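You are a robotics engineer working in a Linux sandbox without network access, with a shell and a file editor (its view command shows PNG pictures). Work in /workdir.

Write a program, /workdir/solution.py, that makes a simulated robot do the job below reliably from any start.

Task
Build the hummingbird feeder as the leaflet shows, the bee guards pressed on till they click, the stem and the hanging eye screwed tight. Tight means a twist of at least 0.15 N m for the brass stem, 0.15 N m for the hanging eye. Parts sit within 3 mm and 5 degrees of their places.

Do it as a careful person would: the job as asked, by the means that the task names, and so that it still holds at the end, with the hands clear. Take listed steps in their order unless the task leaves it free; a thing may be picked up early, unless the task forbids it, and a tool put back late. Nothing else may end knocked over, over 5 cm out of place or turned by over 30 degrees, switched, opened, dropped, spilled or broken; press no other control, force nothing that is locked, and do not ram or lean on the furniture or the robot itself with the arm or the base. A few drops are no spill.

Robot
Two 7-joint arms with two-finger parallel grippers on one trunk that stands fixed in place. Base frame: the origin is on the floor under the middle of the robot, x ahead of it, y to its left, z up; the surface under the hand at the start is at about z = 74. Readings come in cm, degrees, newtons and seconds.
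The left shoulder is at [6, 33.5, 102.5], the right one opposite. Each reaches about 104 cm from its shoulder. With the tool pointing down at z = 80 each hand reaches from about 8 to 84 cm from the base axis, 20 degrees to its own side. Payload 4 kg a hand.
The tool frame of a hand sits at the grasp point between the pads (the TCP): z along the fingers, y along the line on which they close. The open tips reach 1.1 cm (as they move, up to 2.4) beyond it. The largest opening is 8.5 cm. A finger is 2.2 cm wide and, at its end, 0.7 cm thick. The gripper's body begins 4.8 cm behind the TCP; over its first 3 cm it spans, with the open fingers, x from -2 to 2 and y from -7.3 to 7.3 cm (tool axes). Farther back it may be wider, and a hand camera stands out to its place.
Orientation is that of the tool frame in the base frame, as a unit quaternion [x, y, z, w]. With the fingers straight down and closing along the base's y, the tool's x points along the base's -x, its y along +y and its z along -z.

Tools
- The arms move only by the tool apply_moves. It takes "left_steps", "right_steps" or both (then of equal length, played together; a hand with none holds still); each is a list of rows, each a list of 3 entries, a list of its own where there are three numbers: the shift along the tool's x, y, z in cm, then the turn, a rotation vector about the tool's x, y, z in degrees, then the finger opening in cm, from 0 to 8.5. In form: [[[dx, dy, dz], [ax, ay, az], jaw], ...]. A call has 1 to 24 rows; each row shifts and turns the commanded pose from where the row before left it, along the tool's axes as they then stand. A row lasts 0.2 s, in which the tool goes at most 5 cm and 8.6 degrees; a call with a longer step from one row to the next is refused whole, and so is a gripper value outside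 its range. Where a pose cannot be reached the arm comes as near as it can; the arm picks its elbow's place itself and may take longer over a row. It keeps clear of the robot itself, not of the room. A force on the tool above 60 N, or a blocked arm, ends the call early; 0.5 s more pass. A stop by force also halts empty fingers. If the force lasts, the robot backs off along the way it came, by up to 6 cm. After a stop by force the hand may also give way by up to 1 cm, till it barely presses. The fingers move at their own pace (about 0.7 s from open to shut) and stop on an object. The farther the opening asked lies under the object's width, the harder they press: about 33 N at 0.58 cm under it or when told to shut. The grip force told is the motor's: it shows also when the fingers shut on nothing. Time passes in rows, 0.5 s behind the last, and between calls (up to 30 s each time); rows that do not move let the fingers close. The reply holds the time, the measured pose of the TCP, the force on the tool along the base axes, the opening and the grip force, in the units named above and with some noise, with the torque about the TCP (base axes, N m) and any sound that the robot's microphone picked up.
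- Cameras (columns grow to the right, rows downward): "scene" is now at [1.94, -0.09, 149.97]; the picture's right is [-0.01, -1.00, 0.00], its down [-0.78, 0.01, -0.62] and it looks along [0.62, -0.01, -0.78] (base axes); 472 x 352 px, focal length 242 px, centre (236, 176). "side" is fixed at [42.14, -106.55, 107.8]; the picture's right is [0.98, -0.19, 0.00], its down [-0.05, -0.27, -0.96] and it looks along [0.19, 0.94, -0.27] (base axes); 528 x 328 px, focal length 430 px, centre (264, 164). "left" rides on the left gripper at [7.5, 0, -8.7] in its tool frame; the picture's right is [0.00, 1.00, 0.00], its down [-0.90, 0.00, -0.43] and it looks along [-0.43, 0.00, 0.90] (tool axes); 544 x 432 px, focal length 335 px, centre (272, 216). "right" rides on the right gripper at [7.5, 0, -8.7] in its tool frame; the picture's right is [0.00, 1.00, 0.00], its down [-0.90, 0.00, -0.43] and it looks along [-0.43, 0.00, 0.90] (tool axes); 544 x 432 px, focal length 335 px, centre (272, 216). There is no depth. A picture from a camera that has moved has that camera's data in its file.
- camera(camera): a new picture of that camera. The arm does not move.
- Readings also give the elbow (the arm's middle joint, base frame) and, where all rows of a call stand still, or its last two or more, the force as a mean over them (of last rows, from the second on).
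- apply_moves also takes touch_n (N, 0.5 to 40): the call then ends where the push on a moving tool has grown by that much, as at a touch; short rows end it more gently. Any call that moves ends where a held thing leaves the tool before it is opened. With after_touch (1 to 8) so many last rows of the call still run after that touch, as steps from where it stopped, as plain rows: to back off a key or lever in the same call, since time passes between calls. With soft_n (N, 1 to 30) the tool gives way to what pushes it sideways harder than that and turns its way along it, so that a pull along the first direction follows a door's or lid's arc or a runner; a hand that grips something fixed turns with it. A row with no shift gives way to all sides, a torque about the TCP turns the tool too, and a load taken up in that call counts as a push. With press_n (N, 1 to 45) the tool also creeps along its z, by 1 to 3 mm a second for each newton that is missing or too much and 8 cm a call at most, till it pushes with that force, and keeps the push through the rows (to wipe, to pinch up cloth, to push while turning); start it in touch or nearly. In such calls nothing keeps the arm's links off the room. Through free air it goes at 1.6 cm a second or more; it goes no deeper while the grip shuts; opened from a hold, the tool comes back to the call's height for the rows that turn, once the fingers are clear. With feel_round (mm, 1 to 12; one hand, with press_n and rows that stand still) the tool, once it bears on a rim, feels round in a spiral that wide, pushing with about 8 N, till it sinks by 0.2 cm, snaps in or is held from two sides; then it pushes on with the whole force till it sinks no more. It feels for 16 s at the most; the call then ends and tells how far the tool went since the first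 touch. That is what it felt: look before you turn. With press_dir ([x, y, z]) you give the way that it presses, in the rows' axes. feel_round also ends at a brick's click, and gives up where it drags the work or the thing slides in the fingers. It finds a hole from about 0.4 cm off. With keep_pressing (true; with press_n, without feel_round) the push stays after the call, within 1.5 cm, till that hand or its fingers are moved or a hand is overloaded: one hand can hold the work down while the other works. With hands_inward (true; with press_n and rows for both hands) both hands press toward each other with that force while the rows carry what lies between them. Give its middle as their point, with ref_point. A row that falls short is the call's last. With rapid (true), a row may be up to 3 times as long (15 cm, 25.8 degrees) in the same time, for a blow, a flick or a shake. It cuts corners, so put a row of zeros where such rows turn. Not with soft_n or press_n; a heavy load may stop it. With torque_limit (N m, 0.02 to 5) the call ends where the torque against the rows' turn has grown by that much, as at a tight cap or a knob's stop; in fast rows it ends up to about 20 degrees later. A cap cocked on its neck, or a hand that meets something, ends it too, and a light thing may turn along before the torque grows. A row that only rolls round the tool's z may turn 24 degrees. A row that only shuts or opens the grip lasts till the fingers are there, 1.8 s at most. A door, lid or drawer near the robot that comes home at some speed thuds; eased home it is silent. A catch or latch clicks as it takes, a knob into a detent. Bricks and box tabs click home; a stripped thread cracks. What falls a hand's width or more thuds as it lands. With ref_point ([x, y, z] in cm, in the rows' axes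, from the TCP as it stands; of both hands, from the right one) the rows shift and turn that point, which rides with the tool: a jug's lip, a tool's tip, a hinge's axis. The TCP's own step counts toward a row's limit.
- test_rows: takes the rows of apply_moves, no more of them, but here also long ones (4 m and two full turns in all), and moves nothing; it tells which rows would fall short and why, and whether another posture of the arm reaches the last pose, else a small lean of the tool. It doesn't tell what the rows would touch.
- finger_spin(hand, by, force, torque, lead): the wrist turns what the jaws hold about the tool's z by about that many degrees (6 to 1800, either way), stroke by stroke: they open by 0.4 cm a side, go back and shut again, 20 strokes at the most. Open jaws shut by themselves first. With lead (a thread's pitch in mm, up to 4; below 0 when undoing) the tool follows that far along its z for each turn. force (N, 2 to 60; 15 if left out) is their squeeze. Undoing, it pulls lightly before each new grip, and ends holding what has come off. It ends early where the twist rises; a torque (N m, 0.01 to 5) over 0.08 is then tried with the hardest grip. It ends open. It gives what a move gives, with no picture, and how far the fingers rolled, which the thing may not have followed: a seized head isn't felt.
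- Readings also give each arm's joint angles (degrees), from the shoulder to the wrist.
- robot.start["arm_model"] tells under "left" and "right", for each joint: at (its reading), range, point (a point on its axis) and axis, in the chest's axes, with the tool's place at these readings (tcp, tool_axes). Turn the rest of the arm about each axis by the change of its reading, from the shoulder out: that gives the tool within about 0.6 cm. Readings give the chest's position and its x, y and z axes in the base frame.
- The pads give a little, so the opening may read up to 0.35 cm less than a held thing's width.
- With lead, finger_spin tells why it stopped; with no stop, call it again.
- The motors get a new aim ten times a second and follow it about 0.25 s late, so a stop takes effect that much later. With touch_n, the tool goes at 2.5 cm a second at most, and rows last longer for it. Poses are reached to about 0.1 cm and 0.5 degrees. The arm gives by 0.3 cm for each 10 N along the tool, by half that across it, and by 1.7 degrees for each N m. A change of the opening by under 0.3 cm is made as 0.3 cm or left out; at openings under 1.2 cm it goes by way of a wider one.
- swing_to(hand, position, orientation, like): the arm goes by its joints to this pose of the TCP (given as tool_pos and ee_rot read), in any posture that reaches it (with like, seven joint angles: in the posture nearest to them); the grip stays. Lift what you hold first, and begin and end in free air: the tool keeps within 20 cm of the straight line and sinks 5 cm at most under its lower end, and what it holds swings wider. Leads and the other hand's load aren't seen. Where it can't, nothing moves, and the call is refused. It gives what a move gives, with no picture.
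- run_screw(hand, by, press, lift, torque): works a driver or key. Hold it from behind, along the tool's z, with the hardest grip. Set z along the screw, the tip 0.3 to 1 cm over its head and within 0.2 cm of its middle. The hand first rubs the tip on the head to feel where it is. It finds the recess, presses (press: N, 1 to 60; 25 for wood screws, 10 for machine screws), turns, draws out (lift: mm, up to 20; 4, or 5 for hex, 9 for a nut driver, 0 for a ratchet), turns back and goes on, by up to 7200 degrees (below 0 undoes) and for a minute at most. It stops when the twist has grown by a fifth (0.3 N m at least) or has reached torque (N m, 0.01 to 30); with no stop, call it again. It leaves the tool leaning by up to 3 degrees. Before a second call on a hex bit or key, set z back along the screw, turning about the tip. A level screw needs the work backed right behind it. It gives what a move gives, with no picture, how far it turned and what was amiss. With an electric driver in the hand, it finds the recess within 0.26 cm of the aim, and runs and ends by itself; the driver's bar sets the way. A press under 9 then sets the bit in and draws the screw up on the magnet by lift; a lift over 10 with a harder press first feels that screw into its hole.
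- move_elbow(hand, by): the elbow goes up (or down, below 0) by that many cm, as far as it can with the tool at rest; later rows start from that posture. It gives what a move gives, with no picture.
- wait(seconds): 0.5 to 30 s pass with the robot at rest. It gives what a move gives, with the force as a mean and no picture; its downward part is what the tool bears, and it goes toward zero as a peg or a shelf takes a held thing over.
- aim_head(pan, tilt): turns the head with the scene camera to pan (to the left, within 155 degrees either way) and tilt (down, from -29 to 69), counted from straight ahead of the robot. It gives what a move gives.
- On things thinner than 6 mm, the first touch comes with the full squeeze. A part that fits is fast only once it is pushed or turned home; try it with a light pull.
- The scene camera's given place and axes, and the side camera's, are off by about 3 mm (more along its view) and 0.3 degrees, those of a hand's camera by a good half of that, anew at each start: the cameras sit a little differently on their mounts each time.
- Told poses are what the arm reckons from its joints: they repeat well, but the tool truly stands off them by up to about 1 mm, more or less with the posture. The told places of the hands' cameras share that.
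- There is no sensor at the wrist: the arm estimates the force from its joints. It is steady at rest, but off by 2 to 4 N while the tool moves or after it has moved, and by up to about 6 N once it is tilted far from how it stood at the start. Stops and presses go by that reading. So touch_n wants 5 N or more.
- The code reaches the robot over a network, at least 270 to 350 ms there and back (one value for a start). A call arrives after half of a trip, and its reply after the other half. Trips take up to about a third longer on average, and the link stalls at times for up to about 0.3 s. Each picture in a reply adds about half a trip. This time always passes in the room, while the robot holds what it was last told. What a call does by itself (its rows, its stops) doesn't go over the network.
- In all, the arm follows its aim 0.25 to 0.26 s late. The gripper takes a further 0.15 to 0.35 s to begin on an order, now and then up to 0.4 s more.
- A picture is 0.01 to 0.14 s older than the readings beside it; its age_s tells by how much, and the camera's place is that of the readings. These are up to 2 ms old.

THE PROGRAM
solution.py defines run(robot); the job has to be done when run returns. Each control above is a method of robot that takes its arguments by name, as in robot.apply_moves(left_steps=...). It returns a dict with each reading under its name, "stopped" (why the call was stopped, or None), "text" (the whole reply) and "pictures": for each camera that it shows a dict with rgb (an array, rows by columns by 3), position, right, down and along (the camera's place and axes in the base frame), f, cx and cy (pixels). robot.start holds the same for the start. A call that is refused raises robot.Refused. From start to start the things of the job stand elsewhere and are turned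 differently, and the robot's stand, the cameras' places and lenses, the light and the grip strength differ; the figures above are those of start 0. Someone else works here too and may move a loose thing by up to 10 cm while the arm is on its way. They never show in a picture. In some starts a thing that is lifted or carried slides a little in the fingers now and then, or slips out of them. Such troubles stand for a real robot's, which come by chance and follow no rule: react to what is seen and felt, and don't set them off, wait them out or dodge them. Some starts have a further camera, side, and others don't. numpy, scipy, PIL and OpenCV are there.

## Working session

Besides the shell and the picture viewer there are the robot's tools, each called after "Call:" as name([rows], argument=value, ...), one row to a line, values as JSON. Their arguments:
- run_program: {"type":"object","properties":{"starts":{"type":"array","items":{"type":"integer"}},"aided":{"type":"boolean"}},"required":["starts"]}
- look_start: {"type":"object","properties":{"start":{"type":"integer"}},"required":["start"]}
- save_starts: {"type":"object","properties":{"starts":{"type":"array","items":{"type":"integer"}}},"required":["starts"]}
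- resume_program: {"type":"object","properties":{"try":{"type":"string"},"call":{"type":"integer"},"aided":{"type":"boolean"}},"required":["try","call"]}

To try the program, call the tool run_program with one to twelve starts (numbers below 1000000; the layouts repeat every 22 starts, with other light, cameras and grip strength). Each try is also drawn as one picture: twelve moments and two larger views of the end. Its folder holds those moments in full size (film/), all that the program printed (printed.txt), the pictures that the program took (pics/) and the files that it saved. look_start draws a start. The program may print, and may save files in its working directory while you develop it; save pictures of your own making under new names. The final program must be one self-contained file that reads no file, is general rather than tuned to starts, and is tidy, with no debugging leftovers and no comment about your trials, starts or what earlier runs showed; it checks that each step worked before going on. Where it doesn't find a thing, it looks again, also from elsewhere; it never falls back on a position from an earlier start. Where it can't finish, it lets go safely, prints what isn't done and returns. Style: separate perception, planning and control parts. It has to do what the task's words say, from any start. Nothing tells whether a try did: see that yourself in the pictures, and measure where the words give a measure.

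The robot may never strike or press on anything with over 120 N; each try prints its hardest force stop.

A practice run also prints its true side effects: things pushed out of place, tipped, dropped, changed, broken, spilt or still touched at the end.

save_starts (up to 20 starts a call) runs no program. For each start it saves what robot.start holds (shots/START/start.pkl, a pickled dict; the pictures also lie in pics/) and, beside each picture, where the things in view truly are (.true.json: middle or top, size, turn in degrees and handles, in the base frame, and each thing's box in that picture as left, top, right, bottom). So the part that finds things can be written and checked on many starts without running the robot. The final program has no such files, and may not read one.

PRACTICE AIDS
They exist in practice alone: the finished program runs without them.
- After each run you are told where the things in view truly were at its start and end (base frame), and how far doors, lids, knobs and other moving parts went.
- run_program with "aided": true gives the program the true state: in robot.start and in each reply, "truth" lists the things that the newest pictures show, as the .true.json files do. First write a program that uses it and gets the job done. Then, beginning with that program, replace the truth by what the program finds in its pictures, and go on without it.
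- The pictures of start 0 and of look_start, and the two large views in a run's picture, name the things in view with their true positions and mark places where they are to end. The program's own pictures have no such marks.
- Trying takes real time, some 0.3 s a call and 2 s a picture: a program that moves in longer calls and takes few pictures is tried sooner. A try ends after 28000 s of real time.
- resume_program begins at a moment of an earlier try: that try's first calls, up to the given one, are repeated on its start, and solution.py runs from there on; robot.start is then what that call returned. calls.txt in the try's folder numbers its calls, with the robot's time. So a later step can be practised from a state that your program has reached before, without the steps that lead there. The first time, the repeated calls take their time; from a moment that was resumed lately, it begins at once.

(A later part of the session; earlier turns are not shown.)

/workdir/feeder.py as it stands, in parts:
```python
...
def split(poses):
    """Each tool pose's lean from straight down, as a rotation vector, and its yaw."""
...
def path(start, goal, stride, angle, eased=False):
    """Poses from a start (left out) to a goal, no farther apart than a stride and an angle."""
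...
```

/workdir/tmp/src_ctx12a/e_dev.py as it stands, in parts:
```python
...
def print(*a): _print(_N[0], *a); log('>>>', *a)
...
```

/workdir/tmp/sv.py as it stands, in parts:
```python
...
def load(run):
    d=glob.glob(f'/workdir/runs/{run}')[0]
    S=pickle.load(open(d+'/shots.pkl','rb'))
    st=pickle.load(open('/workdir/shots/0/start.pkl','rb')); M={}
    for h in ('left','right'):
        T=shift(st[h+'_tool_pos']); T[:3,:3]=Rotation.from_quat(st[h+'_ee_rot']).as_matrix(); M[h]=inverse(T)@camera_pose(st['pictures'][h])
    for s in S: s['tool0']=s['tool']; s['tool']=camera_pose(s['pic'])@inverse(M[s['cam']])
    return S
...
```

Call:
run_program(starts=[134,135,136,137,138,139,140,141,142,143,144,145], aided=false)

```text
start 134: the program ran to its end; ended at 1154 s after 437 calls; force stops 0; side effects: none; picture: runs/044_start134/film.png
truly, at the start (base frame, cm): nectar dish middle [62.1, -1.2, 77.2], turned -87.0 degrees; perch ring middle [65.0, 25.0, 74.8], turned -90.0 degrees; feeder cover middle [61.1, -24.1, 75.4], turned -166.0 degrees; flower middle [47.6, 0.8, 74.6], turned 64.0 degrees; flower middle [60.5, -41.4, 74.6], turned 158.0 degrees; flower middle [44.4, -32.0, 74.6], turned -174.0 degrees; flower middle [45.4, -22.0, 74.6], turned -61.0 degrees; flower middle [41.8, -7.0, 74.6], turned -79.0 degrees; ant moat middle [46.3, 19.4, 75.4], turned 127.0 degrees; bee guard middle [37.8, -25.8, 74.8], turned 114.0 degrees; bee guard middle [82.6, -39.7, 74.8], turned 16.0 degrees; bee guard middle [82.6, -30.3, 74.8], turned -149.0 degrees; bee guard middle [42.3, -38.8, 74.8], turned 130.0 degrees; bee guard middle [80.1, -9.6, 74.8], turned -102.0 degrees; brass stem middle [55.1, 10.7, 75.0], turned -124.0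 degrees; hanging eye middle [60.9, 41.0, 74.8], turned 64.0 degrees
truly, at the end (base frame, cm): nectar dish middle [54.2, -4.6, 77.2], turned 125.0 degrees; perch ring middle [54.1, -4.5, 76.3], turned 103.0 degrees; feeder cover middle [54.2, -4.6, 78.3], turned 63.0 degrees; flower middle [58.7, -6.9, 78.4], turned -23.0 degrees; flower middle [53.4, -9.6, 78.4], turned 65.0 degrees; flower middle [49.2, -5.4, 78.4], turned 56.0 degrees; flower middle [51.9, 0.0, 78.4], turned 95.0 degrees; flower middle [57.8, -1.0, 78.4], turned 130.0 degrees; ant moat middle [54.1, -4.5, 86.4], turned -33.0 degrees; bee guard middle [57.8, -1.0, 79.8], turned -108.0 degrees; bee guard middle [58.8, -6.9, 79.8], turned 85.0 degrees; bee guard middle [53.4, -9.6, 79.8], turned -2.0 degrees; bee guard middle [49.2, -5.3, 79.8], turned -8.0 degrees; bee guard middle [51.9, 0.0, 79.8], turned 143.0 degrees; brass stem middle [54.2, -4.6, 84.1], turned 139.0 degrees; hanging eye middle [54.2, -4.6, 90.4], turned 140.0 degrees
The brass stem took a twist of 0.09 N m.
The brass stem took a twist of 0.15 N m.
The brass stem took a twist of -0.16 N m.
The brass stem took a twist of 0.32 N m.
The hanging eye took a twist of 0.44 N m.
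The feeder is built.

start 135: the program ran to its end; ended at 1062 s after 413 calls; force stops 0; side effects: none; picture: runs/044_start135/film.png
truly, at the start (base frame, cm): nectar dish middle [63.0, 7.0, 77.2], turned -93.0 degrees; perch ring middle [63.2, 33.2, 74.8], turned -84.0 degrees; feeder cover middle [82.0, -36.3, 75.4], turned -154.0 degrees; flower middle [42.0, 10.5, 74.6], turned -67.0 degrees; flower middle [75.1, 5.1, 74.6], turned 69.0 degrees; flower middle [60.0, -28.3, 74.6], turned -123.0 degrees; flower middle [65.2, -39.6, 74.6], turned 74.0 degrees; flower middle [59.1, -14.6, 74.6], turned -8.0 degrees; ant moat middle [84.1, 35.6, 75.4], turned 82.0 degrees; bee guard middle [76.1, -12.3, 74.8], turned -16.0 degrees; bee guard middle [67.8, -23.7, 74.8], turned 16.0 degrees; bee guard middle [57.6, -9.3, 74.8], turned -161.0 degrees; bee guard middle [72.4, -18.7, 74.8], turned 109.0 degrees; bee guard middle [44.8, -19.8, 74.8], turned -161.0 degrees; brass stem middle [45.0, 38.8, 75.0], turned 121.0 degrees; hanging eye middle [40.5, 22.6, 74.8], turned -17.0 degrees
truly, at the end (base frame, cm): nectar dish middle [41.9, -0.2, 77.2], turned 107.0 degrees; perch ring middle [41.9, -0.1, 76.3], turned -159.0 degrees; feeder cover middle [41.9, -0.3, 78.3], turned 149.0 degrees; flower middle [38.6, 3.6, 78.4], turned -40.0 degrees; flower middle [44.5, 4.1, 78.4], turned 5.0 degrees; flower middle [42.4, -5.3, 78.4], turned -140.0 degrees; flower middle [37.2, -2.2, 78.4], turned 133.0 degrees; flower middle [46.8, -1.4, 78.4], turned 22.0 degrees; ant moat middle [41.9, -0.1, 86.4], turned 25.0 degrees; bee guard middle [38.5, 3.6, 79.8], turned -9.0 degrees; bee guard middle [44.5, 4.1, 79.8], turned 114.0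 degrees; bee guard middle [46.9, -1.4, 79.8], turned -143.0 degrees; bee guard middle [37.2, -2.2, 79.8], turned 168.0 degrees; bee guard middle [42.3, -5.3, 79.8], turned -170.0 degrees; brass stem middle [41.9, -0.2, 84.1], turned 23.0 degrees; hanging eye middle [41.9, -0.2, 90.4], turned 127.0 degrees
Trouble: the brass stem slipped out of the fingers.
The brass stem took a twist of 0.41 N m.
The brass stem took a twist of 0.22 N m.
The hanging eye took a twist of 0.44 N m.
The feeder is built.

start 136: the program ran to its end; ended at 1116 s after 426 calls; force stops 0; side effects: none; picture: runs/044_start136/film.png
truly, at the start (base frame, cm): nectar dish middle [47.2, 10.0, 77.2], turned -126.0 degrees; perch ring middle [69.2, 37.6, 74.8], turned -108.0 degrees; feeder cover middle [61.2, -17.7, 75.4], turned -83.0 degrees; flower middle [74.6, 9.4, 74.6], turned -27.0 degrees; flower middle [51.3, -37.7, 74.6], turned -12.0 degrees; flower middle [60.6, -32.1, 74.6], turned -138.0 degrees; flower middle [75.0, -34.5, 74.6], turned 27.0 degrees; flower middle [46.9, -18.8, 74.6], turned -126.0 degrees; ant moat middle [49.4, 40.6, 75.4], turned 114.0 degrees; bee guard middle [51.6, -4.0, 74.8], turned -8.0 degrees; bee guard middle [83.4, -18.2, 74.8], turned 60.0 degrees; bee guard middle [40.1, -17.5, 74.8], turned 112.0 degrees; bee guard middle [85.1, -25.9, 74.8], turned -16.0 degrees; bee guard middle [66.9, -32.2, 74.8], turned -103.0 degrees; brass stem middle [39.5, 34.7, 75.0], turned 103.0 degrees; hanging eye middle [49.6, 28.9, 74.8], turned -90.0 degrees
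truly, at the end (base frame, cm): nectar dish middle [47.2, 3.0, 77.2], turned 93.0 degrees; perch ring middle [47.2, 3.1, 76.3], turned 51.0 degrees; feeder cover middle [47.2, 3.0, 78.3], turned 161.0 degrees; flower middle [48.8, 7.9, 78.4], turned -24.0 degrees; flower middle [43.0, 0.2, 78.4], turned 49.0 degrees; flower middle [52.3, 2.9, 78.4], turned -80.0 degrees; flower middle [43.1, 6.1, 78.4], turned 98.0 degrees; flower middle [48.7, -1.8, 78.4], turned -116.0 degrees; ant moat middle [47.3, 3.1, 86.4], turned 95.0 degrees; bee guard middle [52.3, 2.9, 79.8], turned 42.0 degrees; bee guard middle [43.2, 6.1, 79.8], turned 57.0 degrees; bee guard middle [48.7, -1.8, 79.8], turned 120.0 degrees; bee guard middle [43.0, 0.1, 79.8], turned 5.0 degrees; bee guard middle [48.9, 7.9, 79.8], turned -90.0 degrees; brass stem middle [47.2, 3.0, 84.1], turned 38.0 degrees; hanging eye middle [47.2, 3.0, 90.4], turned 129.0 degrees
The brass stem took a twist of 0.17 N m.
The brass stem took a twist of 0.30 N m.
The hanging eye took a twist of 0.39 N m.
The feeder is built.

start 137: the program ran to its end; ended at 1112 s after 438 calls; force stops 0; side effects: none; picture: runs/044_start137/film.png
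truly, at the start (base frame, cm): nectar dish middle [65.9, 19.1, 77.2], turned -89.0 degrees; perch ring middle [54.1, 44.9, 74.8], turned -91.0 degrees; feeder cover middle [69.5, -0.9, 75.4], turned -73.0 degrees; flower middle [55.9, -9.4, 74.6], turned 149.0 degrees; flower middle [52.2, 25.4, 74.6], turned 176.0 degrees; flower middle [43.3, 1.8, 74.6], turned -1.0 degrees; flower middle [48.3, 8.3, 74.6], turned -67.0 degrees; flower middle [60.0, -14.9, 74.6], turned -11.0 degrees; ant moat middle [73.5, 46.9, 75.4], turned 178.0 degrees; bee guard middle [44.1, -15.3, 74.8], turned 14.0 degrees; bee guard middle [56.6, -31.4, 74.8], turned 146.0 degrees; bee guard middle [65.7, -25.7, 74.8], turned 120.0 degrees; bee guard middle [84.1, -12.7, 74.8], turned 153.0 degrees; bee guard middle [38.6, -2.8, 74.8], turned 155.0 degrees; brass stem middle [64.0, 61.9, 75.0], turned 140.0 degrees; hanging eye middle [70.1, 33.9, 74.8], turned -10.0 degrees
truly, at the end (base frame, cm): nectar dish middle [52.4, 2.3, 77.2], turned 102.0 degrees; perch ring middle [52.5, 2.2, 76.3], turned 165.0 degrees; feeder cover middle [52.4, 2.2, 78.3], turned 123.0 degrees; flower middle [51.1, 7.1, 78.4], turned -12.0 degrees; flower middle [50.7, -2.5, 78.4], turned -22.0 degrees; flower middle [56.7, 5.0, 78.4], turned -131.0 degrees; flower middle [56.4, -1.0, 78.4], turned -164.0 degrees; flower middle [47.4, 2.5, 78.4], turned -142.0 degrees; ant moat middle [52.4, 2.2, 86.4], turned -34.0 degrees; bee guard middle [56.4, -1.0, 79.8], turned 35.0 degrees; bee guard middle [56.7, 5.0, 79.8], turned 21.0 degrees; bee guard middle [50.6, -2.5, 79.8], turned 146.0 degrees; bee guard middle [51.1, 7.2, 79.8], turned -51.0 degrees; brass stem middle [52.4, 2.3, 84.1], turned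 41.0 degrees; hanging eye middle [52.4, 2.3, 90.4], turned -44.0 degrees
The brass stem took a twist of 0.05 N m.
The brass stem took a twist of 0.17 N m.
The brass stem took a twist of 0.00 N m.
The brass stem took a twist of 0.45 N m.
The hanging eye took a twist of 0.39 N m.
The feeder is built.

start 138: the program ran to its end; ended at 1111 s after 423 calls; force stops 0; side effects: none; picture: runs/044_start138/film.png
truly, at the start (base frame, cm): nectar dish middle [45.9, 5.1, 77.2], turned -82.0 degrees; perch ring middle [68.6, 20.5, 74.8], turned -83.0 degrees; feeder cover middle [73.3, -13.8, 75.4], turned 174.0 degrees; flower middle [46.6, -41.0, 74.6], turned 72.0 degrees; flower middle [51.6, -9.7, 74.6], turned -137.0 degrees; flower middle [63.3, -28.7, 74.6], turned -101.0 degrees; flower middle [51.5, -32.2, 74.6], turned -70.0 degrees; flower middle [55.5, -18.4, 74.6], turned 93.0 degrees; ant moat middle [82.9, 39.9, 75.4], turned 98.0 degrees; bee guard middle [67.6, -28.1, 74.8], turned -173.0 degrees; bee guard middle [82.7, -31.0, 74.8], turned 156.0 degrees; bee guard middle [59.5, -2.5, 74.8], turned 38.0 degrees; bee guard middle [49.6, -19.6, 74.8], turned 179.0 degrees; bee guard middle [43.2, -25.2, 74.8], turned 108.0 degrees; brass stem middle [49.1, 24.1, 75.0], turned -104.0 degrees; hanging eye middle [63.2, 54.5, 74.8], turned -129.0 degrees
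truly, at the end (base frame, cm): nectar dish middle [46.6, 6.6, 77.2], turned -55.0 degrees; perch ring middle [46.5, 6.5, 76.3], turned -125.0 degrees; feeder cover middle [46.6, 6.6, 78.3], turned -111.0 degrees; flower middle [49.4, 2.3, 78.4], turned -64.0 degrees; flower middle [46.8, 11.7, 78.4], turned 32.0 degrees; flower middle [43.4, 2.6, 78.4], turned 112.0 degrees; flower middle [51.5, 7.9, 78.4], turned -94.0 degrees; flower middle [41.8, 8.4, 78.4], turned -56.0 degrees; ant moat middle [46.5, 6.6, 86.4], turned -168.0 degrees; bee guard middle [43.4, 2.6, 79.8], turned 83.0 degrees; bee guard middle [49.4, 2.3, 79.8], turned -4.0 degrees; bee guard middle [41.8, 8.4, 79.8], turned -124.0 degrees; bee guard middle [46.8, 11.6, 79.8], turned 32.0 degrees; bee guard middle [51.5, 7.9, 79.8], turned 11.0 degrees; brass stem middle [46.6, 6.6, 84.1], turned -177.0 degrees; hanging eye middle [46.6, 6.6, 90.4], turned -129.0 degrees
The brass stem took a twist of 0.38 N m.
The brass stem took a twist of 0.51 N m.
The hanging eye took a twist of 0.03 N m.
The hanging eye took a twist of 0.14 N m.
The hanging eye took a twist of 0.41 N m.
The feeder is built.

start 139: the program ran to its end; ended at 1154 s after 449 calls; force stops 0; side effects: none; picture: runs/044_start139/film.png
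truly, at the start (base frame, cm): nectar dish middle [59.6, 10.9, 77.2], turned -89.0 degrees; perch ring middle [62.2, 35.7, 74.8], turned -74.0 degrees; feeder cover middle [70.5, -10.8, 75.4], turned -98.0 degrees; flower middle [82.1, -33.3, 74.6], turned -34.0 degrees; flower middle [72.6, 6.9, 74.6], turned 70.0 degrees; flower middle [42.6, 4.0, 74.6], turned 39.0 degrees; flower middle [37.3, -30.1, 74.6], turned 3.0 degrees; flower middle [46.9, -23.8, 74.6], turned 19.0 degrees; ant moat middle [82.7, 54.0, 75.4], turned -56.0 degrees; bee guard middle [54.9, -5.0, 74.8], turned 32.0 degrees; bee guard middle [63.1, -30.8, 74.8], turned 92.0 degrees; bee guard middle [61.9, -40.4, 74.8], turned -5.0 degrees; bee guard middle [70.6, -32.0, 74.8], turned 17.0 degrees; bee guard middle [77.5, -26.7, 74.8], turned -73.0 degrees; brass stem middle [87.0, 26.8, 75.0], turned -75.0 degrees; hanging eye middle [60.3, 53.9, 74.8], turned -94.0 degrees
truly, at the end (base frame, cm): nectar dish middle [47.3, 7.3, 77.2], turned 58.0 degrees; perch ring middle [47.3, 7.3, 76.3], turned 112.0 degrees; feeder cover middle [47.2, 7.2, 78.3], turned 108.0 degrees; flower middle [44.3, 3.0, 78.4], turned 91.0 degrees; flower middle [42.4, 8.8, 78.4], turned 168.0 degrees; flower middle [50.3, 3.2, 78.4], turned -34.0 degrees; flower middle [52.0, 8.9, 78.4], turned -166.0 degrees; flower middle [47.2, 12.3, 78.4], turned 165.0 degrees; ant moat middle [47.3, 7.3, 86.4], turned 61.0 degrees; bee guard middle [42.4, 8.8, 79.8], turned -109.0 degrees; bee guard middle [47.2, 12.3, 79.8], turned -50.0 degrees; bee guard middle [50.3, 3.1, 79.8], turned -99.0 degrees; bee guard middle [44.3, 3.1, 79.8], turned -148.0 degrees; bee guard middle [52.1, 8.8, 79.8], turned 146.0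 degrees; brass stem middle [47.3, 7.3, 84.1], turned -22.0 degrees; hanging eye middle [47.3, 7.3, 90.4], turned -118.0 degrees
The brass stem took a twist of -0.08 N m.
The brass stem took a twist of 0.53 N m.
The hanging eye took a twist of 0.02 N m.
The hanging eye took a twist of 0.17 N m.
The hanging eye took a twist of 0.44 N m.
The feeder is built.

start 140: the program ran to its end; ended at 1262 s after 517 calls; force stops 0; side effects: none; picture: runs/044_start140/film.png
truly, at the start (base frame, cm): nectar dish middle [49.5, -0.9, 77.2], turned 102.0 degrees; perch ring middle [74.3, 5.5, 74.8], turned -163.0 degrees; feeder cover middle [74.0, -33.0, 75.4], turned -90.0 degrees; flower middle [54.5, -23.8, 74.6], turned -47.0 degrees; flower middle [86.5, -38.0, 74.6], turned -61.0 degrees; flower middle [89.2, -54.8, 74.6], turned 72.0 degrees; flower middle [71.9, -47.8, 74.6], turned -9.0 degrees; flower middle [48.1, -35.3, 74.6], turned -136.0 degrees; ant moat middle [46.0, 24.9, 75.4], turned 134.0 degrees; bee guard middle [66.6, -18.0, 74.8], turned 100.0 degrees; bee guard middle [75.4, -18.4, 74.8], turned -6.0 degrees; bee guard middle [56.3, -42.8, 74.8], turned -135.0 degrees; bee guard middle [56.7, -18.1, 74.8], turned 12.0 degrees; bee guard middle [59.6, -25.0, 74.8], turned -33.0 degrees; brass stem middle [95.6, 32.3, 75.0], turned -11.0 degrees; hanging eye middle [65.3, 36.2, 74.8], turned -108.0 degrees
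truly, at the end (base frame, cm): nectar dish middle [50.2, -0.1, 77.2], turned 133.0 degrees; perch ring middle [50.2, -0.1, 76.3], turned 135.0 degrees; feeder cover middle [50.2, -0.1, 78.3], turned -20.0 degrees; flower middle [54.2, -3.2, 78.4], turned 5.0 degrees; flower middle [48.8, 4.8, 78.4], turned -94.0 degrees; flower middle [45.1, 0.1, 78.4], turned -154.0 degrees; flower middle [54.4, 2.7, 78.4], turned 84.0 degrees; flower middle [48.5, -4.8, 78.4], turned -34.0 degrees; ant moat middle [50.3, -0.1, 86.4], turned 142.0 degrees; bee guard middle [54.5, 2.8, 79.8], turned 140.0 degrees; bee guard middle [48.9, 4.9, 79.8], turned 67.0 degrees; bee guard middle [45.1, 0.2, 79.8], turned -26.0 degrees; bee guard middle [54.2, -3.2, 79.8], turned 46.0 degrees; bee guard middle [48.4, -4.8, 79.8], turned 46.0 degrees; brass stem middle [50.2, -0.1, 84.1], turned -151.0 degrees; hanging eye middle [50.2, -0.1, 90.4], turned 95.0 degrees
The brass stem took a twist of -0.01 N m.
The brass stem took a twist of 0.24 N m.
Trouble: the fingers missed the flower.
Trouble: the bee guard slipped out of the fingers.
Trouble: the hanging eye slipped out of the fingers.
The hanging eye took a twist of 0.13 N m.
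The hanging eye took a twist of 0.41 N m.
The feeder is built.

start 141: the program ran to its end; ended at 1097 s after 431 calls; force stops 0; side effects: none; picture: runs/044_start141/film.png
truly, at the start (base frame, cm): nectar dish middle [73.2, 8.1, 77.2], turned 102.0 degrees; perch ring middle [57.7, 33.7, 74.8], turned -28.0 degrees; feeder cover middle [76.1, -13.4, 75.4], turned -84.0 degrees; flower middle [48.3, -9.8, 74.6], turned 28.0 degrees; flower middle [57.9, 4.6, 74.6], turned -11.0 degrees; flower middle [64.5, -27.5, 74.6], turned -78.0 degrees; flower middle [51.8, -23.9, 74.6], turned -152.0 degrees; flower middle [53.9, -42.9, 74.6], turned 63.0 degrees; ant moat middle [84.2, 46.4, 75.4], turned -71.0 degrees; bee guard middle [54.1, -14.0, 74.8], turned 12.0 degrees; bee guard middle [67.8, -35.5, 74.8], turned 97.0 degrees; bee guard middle [79.0, -42.8, 74.8], turned -122.0 degrees; bee guard middle [70.0, -25.4, 74.8], turned 4.0 degrees; bee guard middle [46.3, -29.8, 74.8], turned -138.0 degrees; brass stem middle [51.0, 10.2, 75.0], turned 82.0 degrees; hanging eye middle [88.5, 34.0, 74.8], turned -41.0 degrees
truly, at the end (base frame, cm): nectar dish middle [45.4, -5.2, 77.2], turned 89.0 degrees; perch ring middle [45.4, -5.3, 76.3], turned 32.0 degrees; feeder cover middle [45.5, -5.2, 78.3], turned -25.0 degrees; flower middle [44.4, -0.2, 78.4], turned 176.0 degrees; flower middle [40.4, -4.7, 78.4], turned 153.0 degrees; flower middle [49.9, -2.7, 78.4], turned 88.0 degrees; flower middle [43.4, -9.9, 78.4], turned 63.0 degrees; flower middle [49.2, -8.6, 78.4], turned -97.0 degrees; ant moat middle [45.4, -5.2, 86.4], turned 67.0 degrees; bee guard middle [40.4, -4.6, 79.8], turned -127.0 degrees; bee guard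 middle [49.2, -8.7, 79.8], turned -10.0 degrees; bee guard middle [49.9, -2.7, 79.8], turned 100.0 degrees; bee guard middle [43.3, -9.8, 79.8], turned -168.0 degrees; bee guard middle [44.5, -0.2, 79.8], turned 57.0 degrees; brass stem middle [45.4, -5.2, 84.1], turned -156.0 degrees; hanging eye middle [45.4, -5.2, 90.4], turned -56.0 degrees
The brass stem took a twist of -0.06 N m.
The brass stem took a twist of 0.26 N m.
The hanging eye took a twist of 0.39 N m.
The feeder is built.

start 142: the program ran to its end; ended at 1277 s after 512 calls; force stops 0; side effects: none; picture: runs/044_start142/film.png
truly, at the start (base frame, cm): nectar dish middle [44.4, -8.4, 77.2], turned 5.0 degrees; perch ring middle [56.0, 40.8, 74.8], turned 5.0 degrees; feeder cover middle [69.0, -13.0, 75.4], turned -90.0 degrees; flower middle [86.5, -21.3, 74.6], turned 129.0 degrees; flower middle [45.7, -29.7, 74.6], turned 125.0 degrees; flower middle [43.8, 18.0, 74.6], turned -150.0 degrees; flower middle [62.4, -26.3, 74.6], turned 150.0 degrees; flower middle [37.8, -28.8, 74.6], turned 171.0 degrees; ant moat middle [56.2, 58.9, 75.4], turned 47.0 degrees; bee guard middle [56.3, -24.5, 74.8], turned 70.0 degrees; bee guard middle [91.6, -25.2, 74.8], turned -163.0 degrees; bee guard middle [50.3, -22.6, 74.8], turned 49.0 degrees; bee guard middle [62.7, 0.7, 74.8], turned -160.0 degrees; bee guard middle [78.4, 2.4, 74.8], turned 11.0 degrees; brass stem middle [59.7, 12.7, 75.0], turned -58.0 degrees; hanging eye middle [72.0, 19.1, 74.8], turned -7.0 degrees
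truly, at the end (base frame, cm): nectar dish middle [49.0, -2.4, 77.2], turned 56.0 degrees; perch ring middle [49.0, -2.5, 76.3], turned 135.0 degrees; feeder cover middle [49.1, -2.4, 78.3], turned -7.0 degrees; flower middle [53.7, -4.5, 78.4], turned -47.0 degrees; flower middle [46.6, 2.0, 78.4], turned -61.0 degrees; flower middle [48.5, -7.5, 78.4], turned 67.0 degrees; flower middle [44.0, -3.4, 78.4], turned 25.0 degrees; flower middle [52.5, 1.4, 78.4], turned 98.0 degrees; ant moat middle [49.0, -2.4, 86.4], turned -157.0 degrees; bee guard middle [44.1, -3.4, 79.8], turned -116.0 degrees; bee guard middle [52.5, 1.4, 79.8], turned 144.0 degrees; bee guard middle [46.6, 2.1, 79.8], turned -95.0 degrees; bee guard middle [48.5, -7.4, 79.8], turned 46.0 degrees; bee guard middle [53.7, -4.5, 79.8], turned 170.0 degrees; brass stem middle [49.0, -2.4, 84.1], turned -139.0 degrees; hanging eye middle [49.0, -2.4, 90.4], turned -151.0 degrees
Trouble: the brass stem slipped out of the fingers.
The brass stem took a twist of 0.07 N m.
The brass stem took a twist of 0.18 N m.
The brass stem took a twist of 0.16 N m.
The brass stem took a twist of 0.19 N m.
The brass stem took a twist of 0.26 N m.
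Trouble: the bee guard has slid in the fingers.
Trouble: the ant moat slipped out of the fingers.
The hanging eye took a twist of 0.21 N m.
The hanging eye took a twist of 0.67 N m.
The feeder is built.

start 143: the program ran to its end; ended at 1114 s after 428 calls; force stops 0; side effects: none; picture: runs/044_start143/film.png
truly, at the start (base frame, cm): nectar dish middle [52.4, -10.2, 77.2], turned -25.0 degrees; perch ring middle [48.5, 17.9, 74.8], turned -87.0 degrees; feeder cover middle [71.1, -36.9, 75.4], turned 65.0 degrees; flower middle [49.7, -47.0, 74.6], turned 86.0 degrees; flower middle [73.9, -15.3, 74.6], turned 22.0 degrees; flower middle [73.3, -61.3, 74.6], turned 26.0 degrees; flower middle [65.9, -54.7, 74.6], turned 102.0 degrees; flower middle [50.3, -28.2, 74.6], turned 83.0 degrees; ant moat middle [86.2, 27.1, 75.4], turned -60.0 degrees; bee guard middle [56.4, -50.8, 74.8], turned 90.0 degrees; bee guard middle [41.9, -45.5, 74.8], turned -67.0 degrees; bee guard middle [68.9, -22.6, 74.8], turned 18.0 degrees; bee guard middle [51.0, -35.6, 74.8], turned 149.0 degrees; bee guard middle [47.3, -42.2, 74.8], turned -142.0 degrees; brass stem middle [70.0, 32.2, 75.0], turned 57.0 degrees; hanging eye middle [80.7, 9.7, 74.8], turned 90.0 degrees
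truly, at the end (base frame, cm): nectar dish middle [51.3, -3.1, 77.2], turned 32.0 degrees; perch ring middle [51.3, -3.2, 76.3], turned 98.0 degrees; feeder cover middle [51.3, -3.1, 78.3], turned 170.0 degrees; flower middle [56.3, -2.4, 78.4], turned -21.0 degrees; flower middle [47.7, -6.7, 78.4], turned -142.0 degrees; flower middle [53.6, -7.7, 78.4], turned -150.0 degrees; flower middle [46.8, -0.8, 78.4], turned 5.0 degrees; flower middle [52.1, 1.9, 78.4], turned 11.0 degrees; ant moat middle [51.3, -3.2, 86.4], turned 94.0 degrees; bee guard middle [53.5, -7.7, 79.8], turned -14.0 degrees; bee guard middle [56.3, -2.4, 79.8], turned -83.0 degrees; bee guard middle [46.8, -0.7, 79.8], turned -102.0 degrees; bee guard middle [52.2, 1.9, 79.8], turned 12.0 degrees; bee guard middle [47.6, -6.7, 79.8], turned 105.0 degrees; brass stem middle [51.3, -3.1, 84.1], turned -81.0 degrees; hanging eye middle [51.3, -3.1, 90.4], turned -49.0 degrees
The brass stem took a twist of 0.37 N m.
The brass stem took a twist of 0.21 N m.
The hanging eye took a twist of 0.40 N m.
The feeder is built.

start 144: the program ran to its end; ended at 1373 s after 547 calls; force stops 0; side effects: none; picture: runs/044_start144/film.png
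truly, at the start (base frame, cm): nectar dish middle [70.1, -0.1, 77.2], turned 178.0 degrees; perch ring middle [56.7, 27.3, 74.8], turned -97.0 degrees; feeder cover middle [68.6, -24.7, 75.4], turned 177.0 degrees; flower middle [34.5, -17.6, 74.6], turned 94.0 degrees; flower middle [45.0, -50.1, 74.6], turned 6.0 degrees; flower middle [55.2, -35.7, 74.6], turned 148.0 degrees; flower middle [45.4, 0.1, 74.6], turned -125.0 degrees; flower middle [60.8, -42.0, 74.6], turned 18.0 degrees; ant moat middle [85.5, 44.5, 75.4], turned 10.0 degrees; bee guard middle [57.1, -10.9, 74.8], turned -20.0 degrees; bee guard middle [37.9, -24.3, 74.8], turned -34.0 degrees; bee guard middle [88.2, -29.2, 74.8], turned 95.0 degrees; bee guard middle [70.1, -37.4, 74.8], turned 121.0 degrees; bee guard middle [57.7, -48.5, 74.8], turned 133.0 degrees; brass stem middle [44.2, 43.5, 75.0], turned -12.0 degrees; hanging eye middle [73.1, 35.8, 74.8], turned -136.0 degrees
truly, at the end (base frame, cm): nectar dish middle [48.7, 1.8, 77.2], turned 19.0 degrees; perch ring middle [48.7, 1.8, 76.3], turned -122.0 degrees; feeder cover middle [48.8, 1.9, 78.3], turned 76.0 degrees; flower middle [45.4, 5.7, 78.4], turned -132.0 degrees; flower middle [49.2, -3.2, 78.4], turned -108.0 degrees; flower middle [53.7, 0.7, 78.4], turned 37.0 degrees; flower middle [51.4, 6.2, 78.4], turned 78.0 degrees; flower middle [44.1, -0.1, 78.4], turned -35.0 degrees; ant moat middle [48.7, 1.9, 86.4], turned 159.0 degrees; bee guard middle [45.5, 5.8, 79.8], turned -122.0 degrees; bee guard middle [51.5, 6.2, 79.8], turned 160.0 degrees; bee guard middle [49.1, -3.2, 79.8], turned 13.0 degrees; bee guard middle [44.0, 0.0, 79.8], turned 11.0 degrees; bee guard middle [53.7, 0.6, 79.8], turned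 -91.0 degrees; brass stem middle [48.7, 1.8, 84.1], turned 42.0 degrees; hanging eye middle [48.7, 1.8, 90.4], turned -83.0 degrees
The brass stem took a twist of 0.17 N m.
The brass stem took a twist of 0.33 N m.
Trouble: the flower slipped out of the fingers.
Trouble: the flower slipped out of the fingers.
Trouble: the bee guard isn't seen on its place.
Trouble: a bee guard had to be drawn out.
The hanging eye took a twist of 0.46 N m.
The feeder is built.

start 145: the program ran to its end; ended at 1422 s after 567 calls; force stops 0; side effects: none; picture: runs/044_start145/film.png
truly, at the start (base frame, cm): nectar dish middle [61.3, -7.8, 77.2], turned -15.0 degrees; perch ring middle [60.2, 14.9, 74.8], turned -92.0 degrees; feeder cover middle [65.3, -27.6, 75.4], turned -88.0 degrees; flower middle [37.4, -37.4, 74.6], turned 143.0 degrees; flower middle [73.2, -50.8, 74.6], turned 137.0 degrees; flower middle [73.5, -44.4, 74.6], turned -109.0 degrees; flower middle [49.6, -27.4, 74.6], turned -119.0 degrees; flower middle [81.8, -35.3, 74.6], turned 138.0 degrees; ant moat middle [64.2, 34.7, 75.4], turned -124.0 degrees; bee guard middle [78.4, -46.2, 74.8], turned -4.0 degrees; bee guard middle [48.7, -19.3, 74.8], turned 136.0 degrees; bee guard middle [62.7, -58.2, 74.8], turned -92.0 degrees; bee guard middle [62.2, -41.2, 74.8], turned -121.0 degrees; bee guard middle [89.5, -35.1, 74.8], turned 72.0 degrees; brass stem middle [79.4, 19.7, 75.0], turned 108.0 degrees; hanging eye middle [42.5, 27.7, 74.8], turned 119.0 degrees
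truly, at the end (base frame, cm): nectar dish middle [50.1, -4.1, 77.2], turned 65.0 degrees; perch ring middle [50.1, -4.0, 76.3], turned -62.0 degrees; feeder cover middle [50.2, -4.0, 78.3], turned 5.0 degrees; flower middle [52.7, 0.4, 78.4], turned 68.0 degrees; flower middle [55.1, -5.1, 78.4], turned 59.0 degrees; flower middle [50.6, -9.1, 78.4], turned 92.0 degrees; flower middle [46.7, -0.3, 78.4], turned 102.0 degrees; flower middle [45.5, -6.1, 78.4], turned 150.0 degrees; ant moat middle [50.2, -4.1, 86.4], turned 33.0 degrees; bee guard middle [45.5, -6.1, 79.8], turned -40.0 degrees; bee guard middle [46.8, -0.2, 79.8], turned -27.0 degrees; bee guard middle [55.1, -5.2, 79.8], turned -177.0 degrees; bee guard middle [52.8, 0.3, 79.8], turned -30.0 degrees; bee guard middle [50.6, -9.1, 79.8], turned -123.0 degrees; brass stem middle [50.1, -4.1, 84.1], turned -92.0 degrees; hanging eye middle [50.1, -4.1, 90.4], turned -56.0 degrees
The brass stem took a twist of 0.23 N m.
The brass stem took a twist of 0.36 N m.
Trouble: the bee guard didn't click.
Trouble: the bee guard didn't click.
Trouble: the bee guard isn't seen on its place.
The hanging eye took a twist of 0.32 N m.
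The feeder is built.
```

View /workdir/runs/044_start137/film.png

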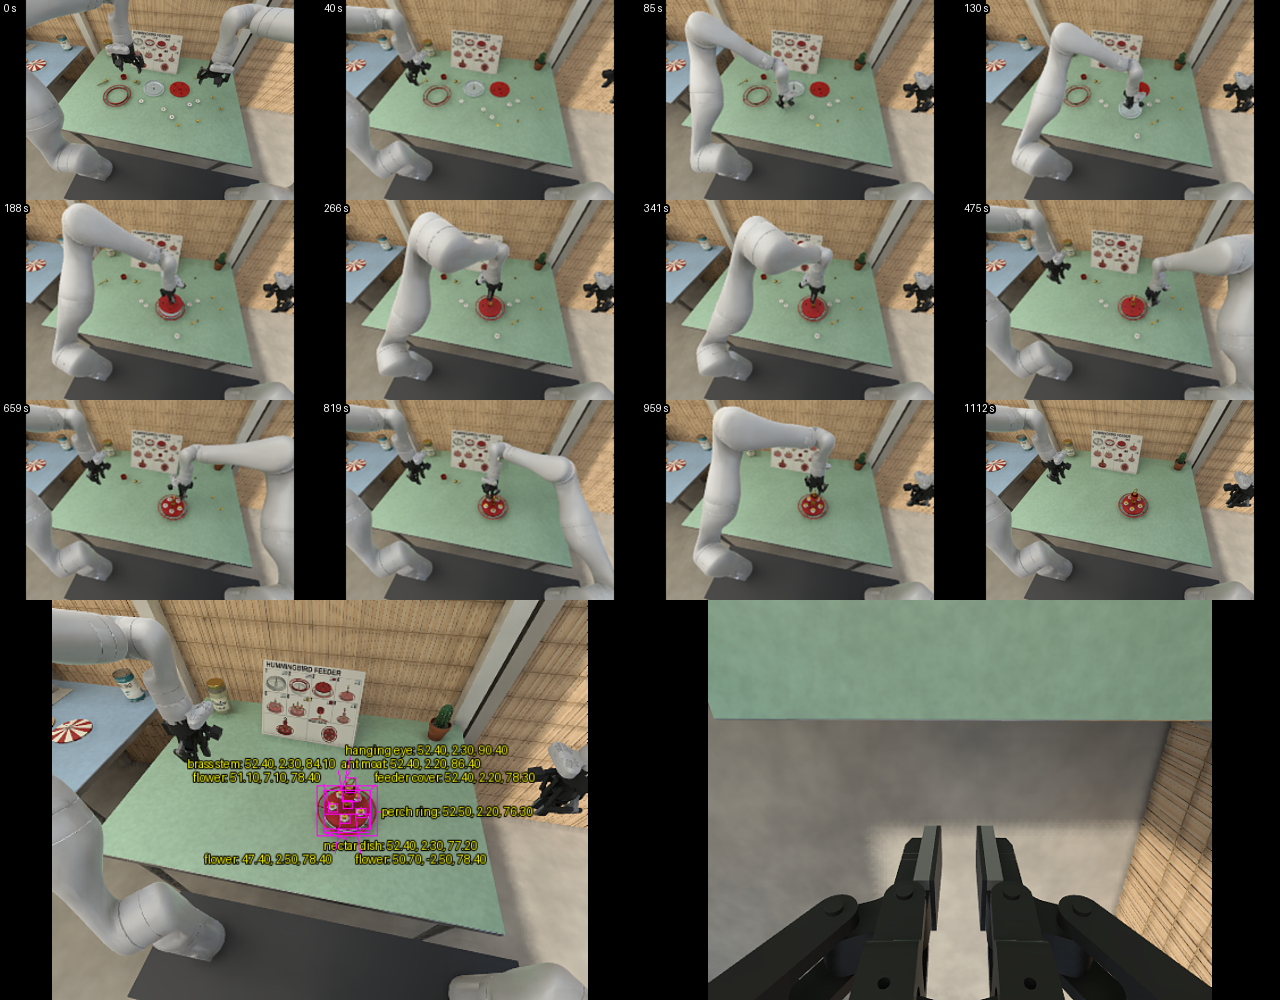

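```bash
cd /workdir/runs; ls 044_start145 044_start145/film; ls 044_start145/pics | wc -l; ls 044_start145/pics | tail -5; cat 044_start145/printed.txt; head -3 044_start145/calls.txt
```

```text
044_start145:
calls.txt
film
film.png
pics
printed.txt
solution.py

044_start145/film:
00_0s.png
01_40s.png
02_87s.png
03_156s.png
04_224s.png
05_331s.png
06_457s.png
07_646s.png
08_847s.png
09_1047s.png
10_1226s.png
11_1422s.png
316
604_left.png
605_left.json
605_left.png
611_left.json
611_left.png
The brass stem took a twist of 0.23 N m.
The brass stem took a twist of 0.36 N m.
Trouble: the bee guard didn't click.
Trouble: the bee guard didn't click.
Trouble: the bee guard isn't seen on its place.
The hanging eye took a twist of 0.32 N m.
The feeder is built.
1 5.7 s apply_moves
2 10.1 s apply_moves
3 12.3 s swing_to
```

```bash
cd /workdir; cat > tmp/endm.py <<'E'
import sys,glob,json,os,cv2,numpy as np
# montage: for each run, the late hand-camera picture that looks most from above at the feeder
runs=sorted(glob.glob(f'/workdir/runs/{sys.argv[1]}_start*')); back=int(sys.argv[2]) if len(sys.argv)>2 else 1
T=[]
for r in runs:
    P=sorted([p for p in glob.glob(r+'/pics/*.png') if 'left' in p or 'right' in p],key=lambda p:int(os.path.basename(p).split('_')[0]))
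    p=P[-back]; im=cv2.resize(cv2.imread(p),(408,324),interpolation=cv2.INTER_AREA)
    cv2.putText(im,r.split('start')[1]+' '+os.path.basename(p),(4,16),0,.5,(0,255,255),1); T.append(im)
while len(T)%4: T.append(T[0]*0)
cv2.imwrite('/workdir/tmp/m.png',np.vstack([np.hstack(T[i:i+4]) for i in range(0,len(T),4)]))
E
python3 tmp/endm.py 044 1
```

```text
(no output)
```

View /workdir/tmp/m.png

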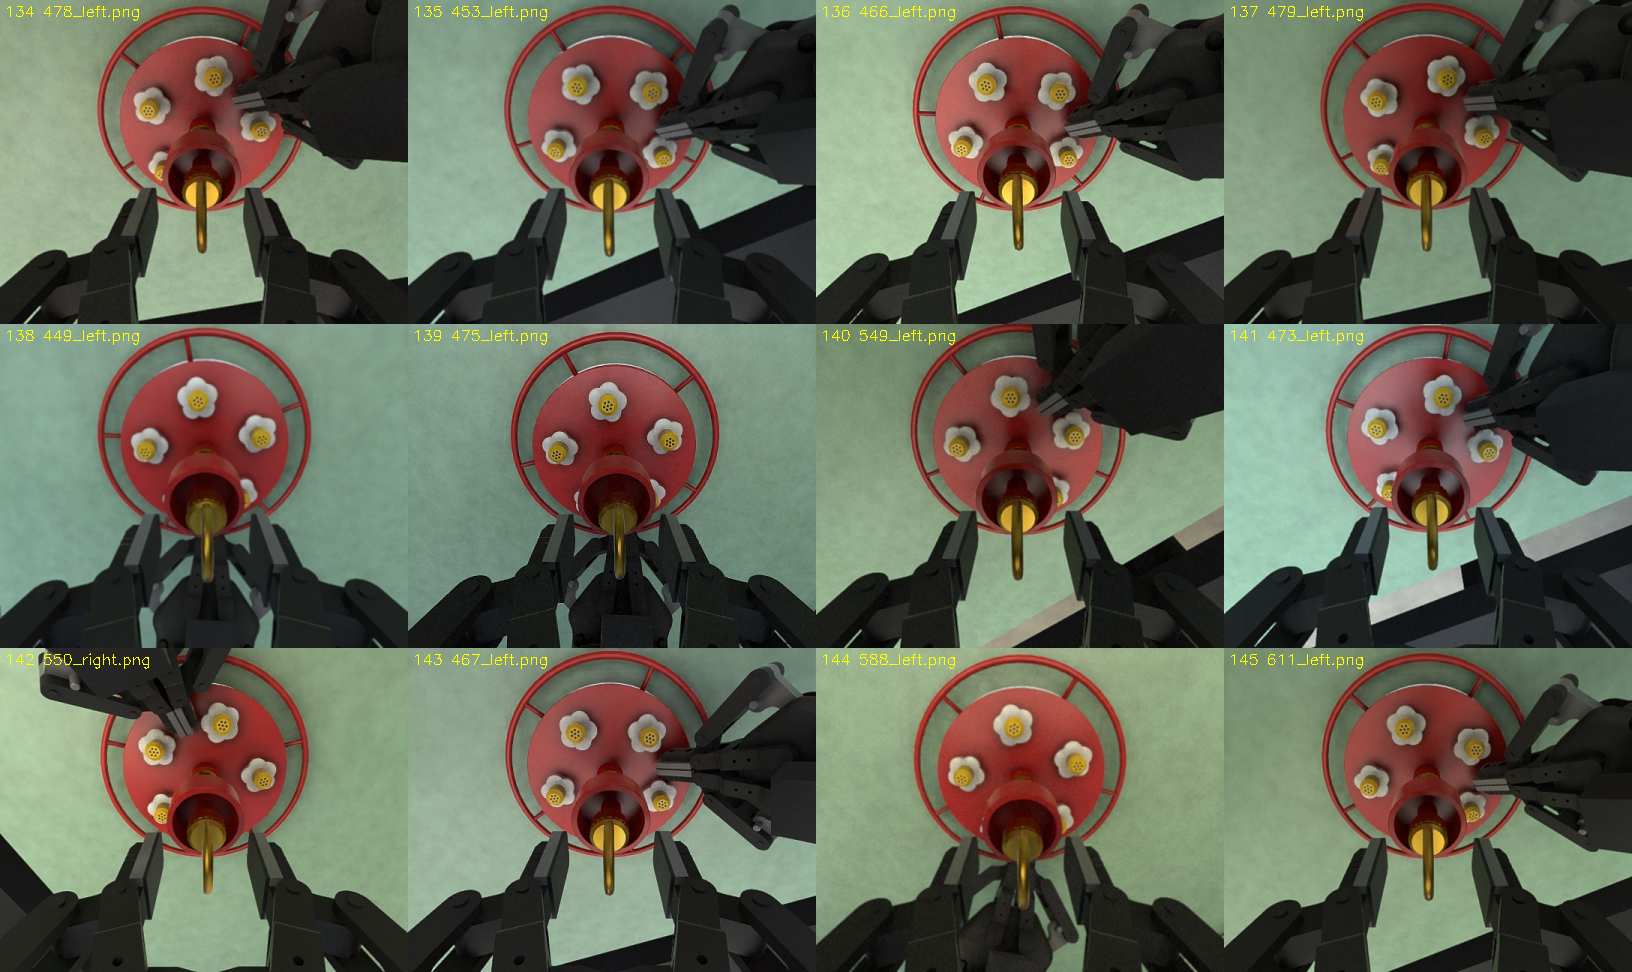

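```bash
cd /workdir; cat > tmp/pm.py <<'E'
import sys,glob,json,os,cv2,numpy as np
r=f'/workdir/runs/{sys.argv[1]}'
P=sorted([p for p in glob.glob(r+'/pics/*.png') if 'left' in p or 'right' in p],key=lambda p:int(os.path.basename(p).split('_')[0]))
if len(sys.argv)==2:
    for p in P:
        j=json.load(open(p[:-4]+'.json')); print(os.path.basename(p)[:-4],np.round(j['position'],0).astype(int).tolist(),end='; ')
    sys.exit()
T=[]
for n in sys.argv[2:]:
    p=[p for p in P if int(os.path.basename(p).split('_')[0])==int(n)][0]; im=cv2.imread(p)
    if len(sys.argv)>8: im=cv2.resize(im,(408,324),interpolation=cv2.INTER_AREA)
    cv2.putText(im,os.path.basename(p),(4,16),0,.5,(0,255,255),1); T.append(im)
w=4 if len(sys.argv)>8 else 3
while len(T)%w: T.append(T[0]*0)
cv2.imwrite('/workdir/tmp/m.png',np.vstack([np.hstack(T[i:i+w]) for i in range(0,len(T),w)]))
E
python3 tmp/pm.py 044_start137 | tr ';' '\n' | tail -28 | tr '\n' ';'; echo; echo; python3 tmp/pm.py 044_start145 | tr ';' '\n' | tail -85 | tr '\n' ';'
```

```text
 370_right [43, 12, 98]; 377_right [87, -12, 95]; 381_right [89, -12, 87]; 383_right [52, 7, 96]; 390_right [50, 7, 99]; 400_left [74, 39, 93]; 405_left [74, 39, 86]; 407_left [47, 0, 102]; 413_left [45, -2, 104]; 415_left [68, 19, 83]; 420_left [68, 23, 78]; 426_left [56, 28, 95]; 431_left [56, 28, 87]; 434_left [57, 0, 103]; 439_left [58, 0, 101]; 442_left [58, 0, 101]; 446_left [59, 0, 101]; 449_left [59, 0, 101]; 452_left [59, 0, 101]; 455_left [59, 0, 101]; 459_left [59, 0, 101]; 462_left [59, 0, 101]; 465_left [59, 0, 101]; 468_left [59, 0, 101]; 471_left [59, 0, 101]; 472_left [59, 0, 101]; 479_left [59, 0, 101]; 

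 316_right [41, -14, 105]; 318_right [45, -12, 109]; 319_right [45, -12, 109]; 331_right [39, -2, 105]; 333_right [42, 1, 109]; 334_right [42, 1, 109]; 337_right [49, -13, 105]; 340_right [49, 3, 105]; 346_right [42, 0, 105]; 348_right [41, 0, 109]; 351_right [49, -20, 102]; 353_right [65, -5, 102]; 355_right [49, 11, 102]; 357_right [33, -4, 102]; 362_right [40, -11, 91]; 369_left [40, 47, 107]; 371_left [40, 28, 107]; 373_left [40, 8, 107]; 375_left [40, -10, 107]; 377_left [57, -9, 107]; 379_left [57, 9, 107]; 382_left [57, 29, 107]; 384_left [57, 47, 107]; 386_left [71, 46, 106]; 388_left [71, 29, 106]; 390_left [71, 9, 106]; 392_left [71, -9, 106]; 395_right [40, -46, 107]; 397_right [40, -29, 107]; 399_right [40, -9, 107]; 401_right [40, 9, 107]; 403_right [57, 9, 107]; 405_right [57, -9, 107]; 408_right [57, -29, 107]; 410_right [57, -47, 107]; 412_right [71, -47, 106]; 414_right [72, -29, 106]; 416_right [71, -9, 106]; 418_right [71, 9, 106]; 420_right [58, -25, 93]; 425_right [58, -25, 85]; 431_right [63, -38, 83]; 434_right [56, -30, 97]; 439_right [60, -36, 78]; 445_right [44, -31, 93]; 449_right [45, -31, 86]; 451_right [36, -12, 93]; 456_right [42, -15, 98]; 462_right [69, -49, 92]; 467_right [70, -48, 85]; 469_right [60, -11, 94]; 476_right [60, -11, 97]; 481_right [90, -35, 95]; 486_right [92, -36, 88]; 492_right [67, -30, 93]; 497_right [67, -30, 86]; 499_right [52, -6, 93]; 505_right [52, -7, 98]; 510_right [58, -63, 93]; 516_right [58, -63, 86]; 519_right [47, -7, 93]; 526_right [48, -8, 98]; 533_left [62, 27, 93]; 537_left [62, 27, 86]; 540_left [45, -7, 102]; 545_left [43, -9, 104]; 548_left [56, 35, 83]; 552_left [52, 33, 77]; 559_left [42, 23, 95]; 563_left [42, 23, 87]; 567_left [54, -8, 103]; 572_left [55, -8, 101]; 575_left [56, -8, 101]; 578_left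 [56, -8, 101]; 581_left [56, -8, 101]; 585_left [56, -8, 101]; 588_left [56, -8, 101]; 591_left [56, -8, 101]; 594_left [56, -8, 101]; 597_left [56, -8, 101]; 600_left [56, -8, 101]; 604_left [56, -8, 101]; 605_left [56, -8, 101]; 611_left [56, -8, 101]; 
```

```bash
cd /workdir; python3 tmp/pm.py 044_start137 390 407 413; cp tmp/m.png tmp/m1.png; python3 tmp/pm.py 044_start145 | tr ';' '\n' | tail -97 | head -14 | tr '\n' ';'; awk '$1>=262 && $1<=330' runs/044_start145/calls.txt | tr '\n' ';'
```

```text
 258_right [79, -45, 85]; 261_right [42, 4, 94]; 267_right [41, 5, 96]; 269_right [47, -12, 93]; 273_right [47, -12, 86]; 275_right [49, -3, 93]; 282_right [49, -2, 97]; 288_right [66, -35, 93]; 292_right [66, -35, 86]; 294_right [47, -2, 93]; 303_right [48, 1, 97]; 306_right [50, -12, 105]; 316_right [41, -14, 105]; 318_right [45, -12, 109];262 677.3 s camera;263 680.4 s apply_moves;264 681.5 s apply_moves;265 685.3 s apply_moves;266 689.5 s apply_moves;267 690.6 s apply_moves;268 692.0 s apply_moves;269 693.8 s apply_moves;270 696.5 s apply_moves;271 696.8 s camera;272 699.5 s apply_moves;273 699.9 s camera;274 700.5 s camera;275 703.8 s apply_moves;276 707.8 s apply_moves;277 712.8 s apply_moves;278 713.8 s apply_moves;279 715.5 s apply_moves;280 717.3 s apply_moves;281 723.1 s apply_moves;282 726.4 s apply_moves;283 729.1 s swing_to;284 732.9 s apply_moves;285 733.2 s camera;286 735.9 s apply_moves;287 736.2 s camera;288 736.9 s camera;289 743.1 s apply_moves;290 746.7 s apply_moves;291 747.1 s camera;292 753.2 s apply_moves;293 754.9 s apply_moves;294 755.2 s camera;295 756.8 s apply_moves;296 758.6 s apply_moves;297 762.6 s apply_moves;298 766.7 s apply_moves;299 767.0 s camera;300 768.9 s apply_moves;301 769.2 s camera;302 775.4 s apply_moves;303 779.5 s apply_moves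;304 779.8 s camera;305 784.5 s apply_moves;306 784.8 s camera;307 789.4 s apply_moves;308 789.7 s camera;309 794.4 s apply_moves;310 794.7 s camera;311 802.7 s apply_moves;312 804.5 s apply_moves;313 806.3 s apply_moves;314 806.7 s camera;315 811.7 s apply_moves;316 815.1 s apply_moves;317 816.8 s apply_moves;318 817.8 s apply_moves;319 822.6 s apply_moves;320 825.2 s apply_moves;321 825.5 s camera;322 828.7 s apply_moves;323 829.0 s camera;324 832.4 s apply_moves;325 832.7 s camera;326 835.8 s apply_moves;327 836.2 s camera;328 839.4 s apply_moves;329 839.7 s camera;330 842.9 s apply_moves;
```

View /workdir/tmp/m1.png

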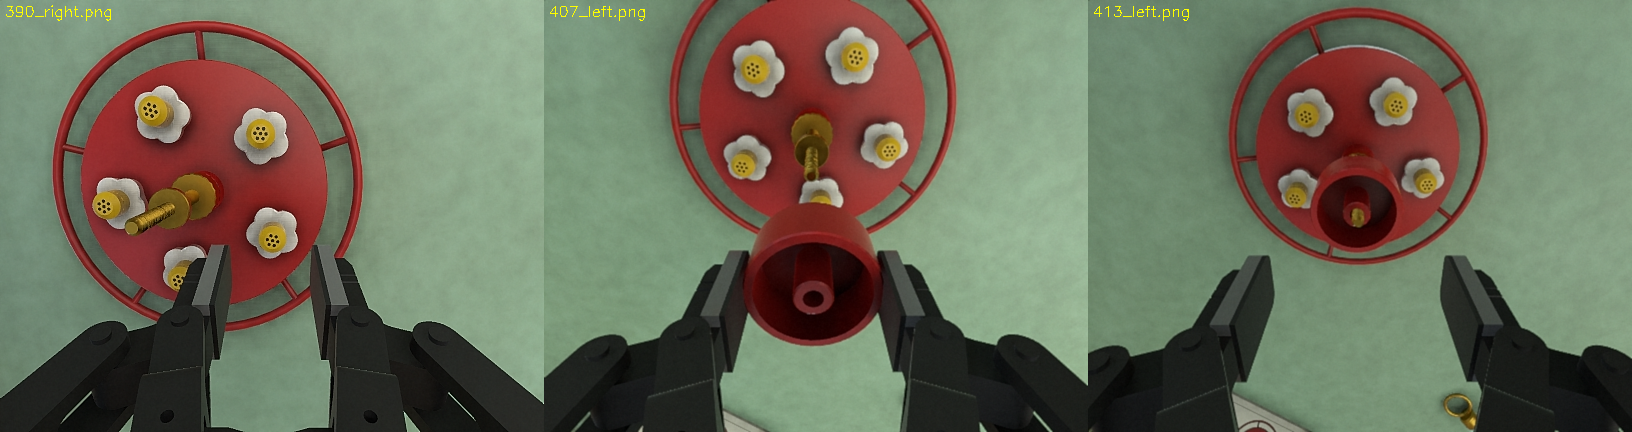

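```bash
cd /workdir; python3 tmp/pm.py 044_start145 288 292 294 303 306 316 319 331 334 337 362 420 431 439 445 451
```

```text
(no output)
```

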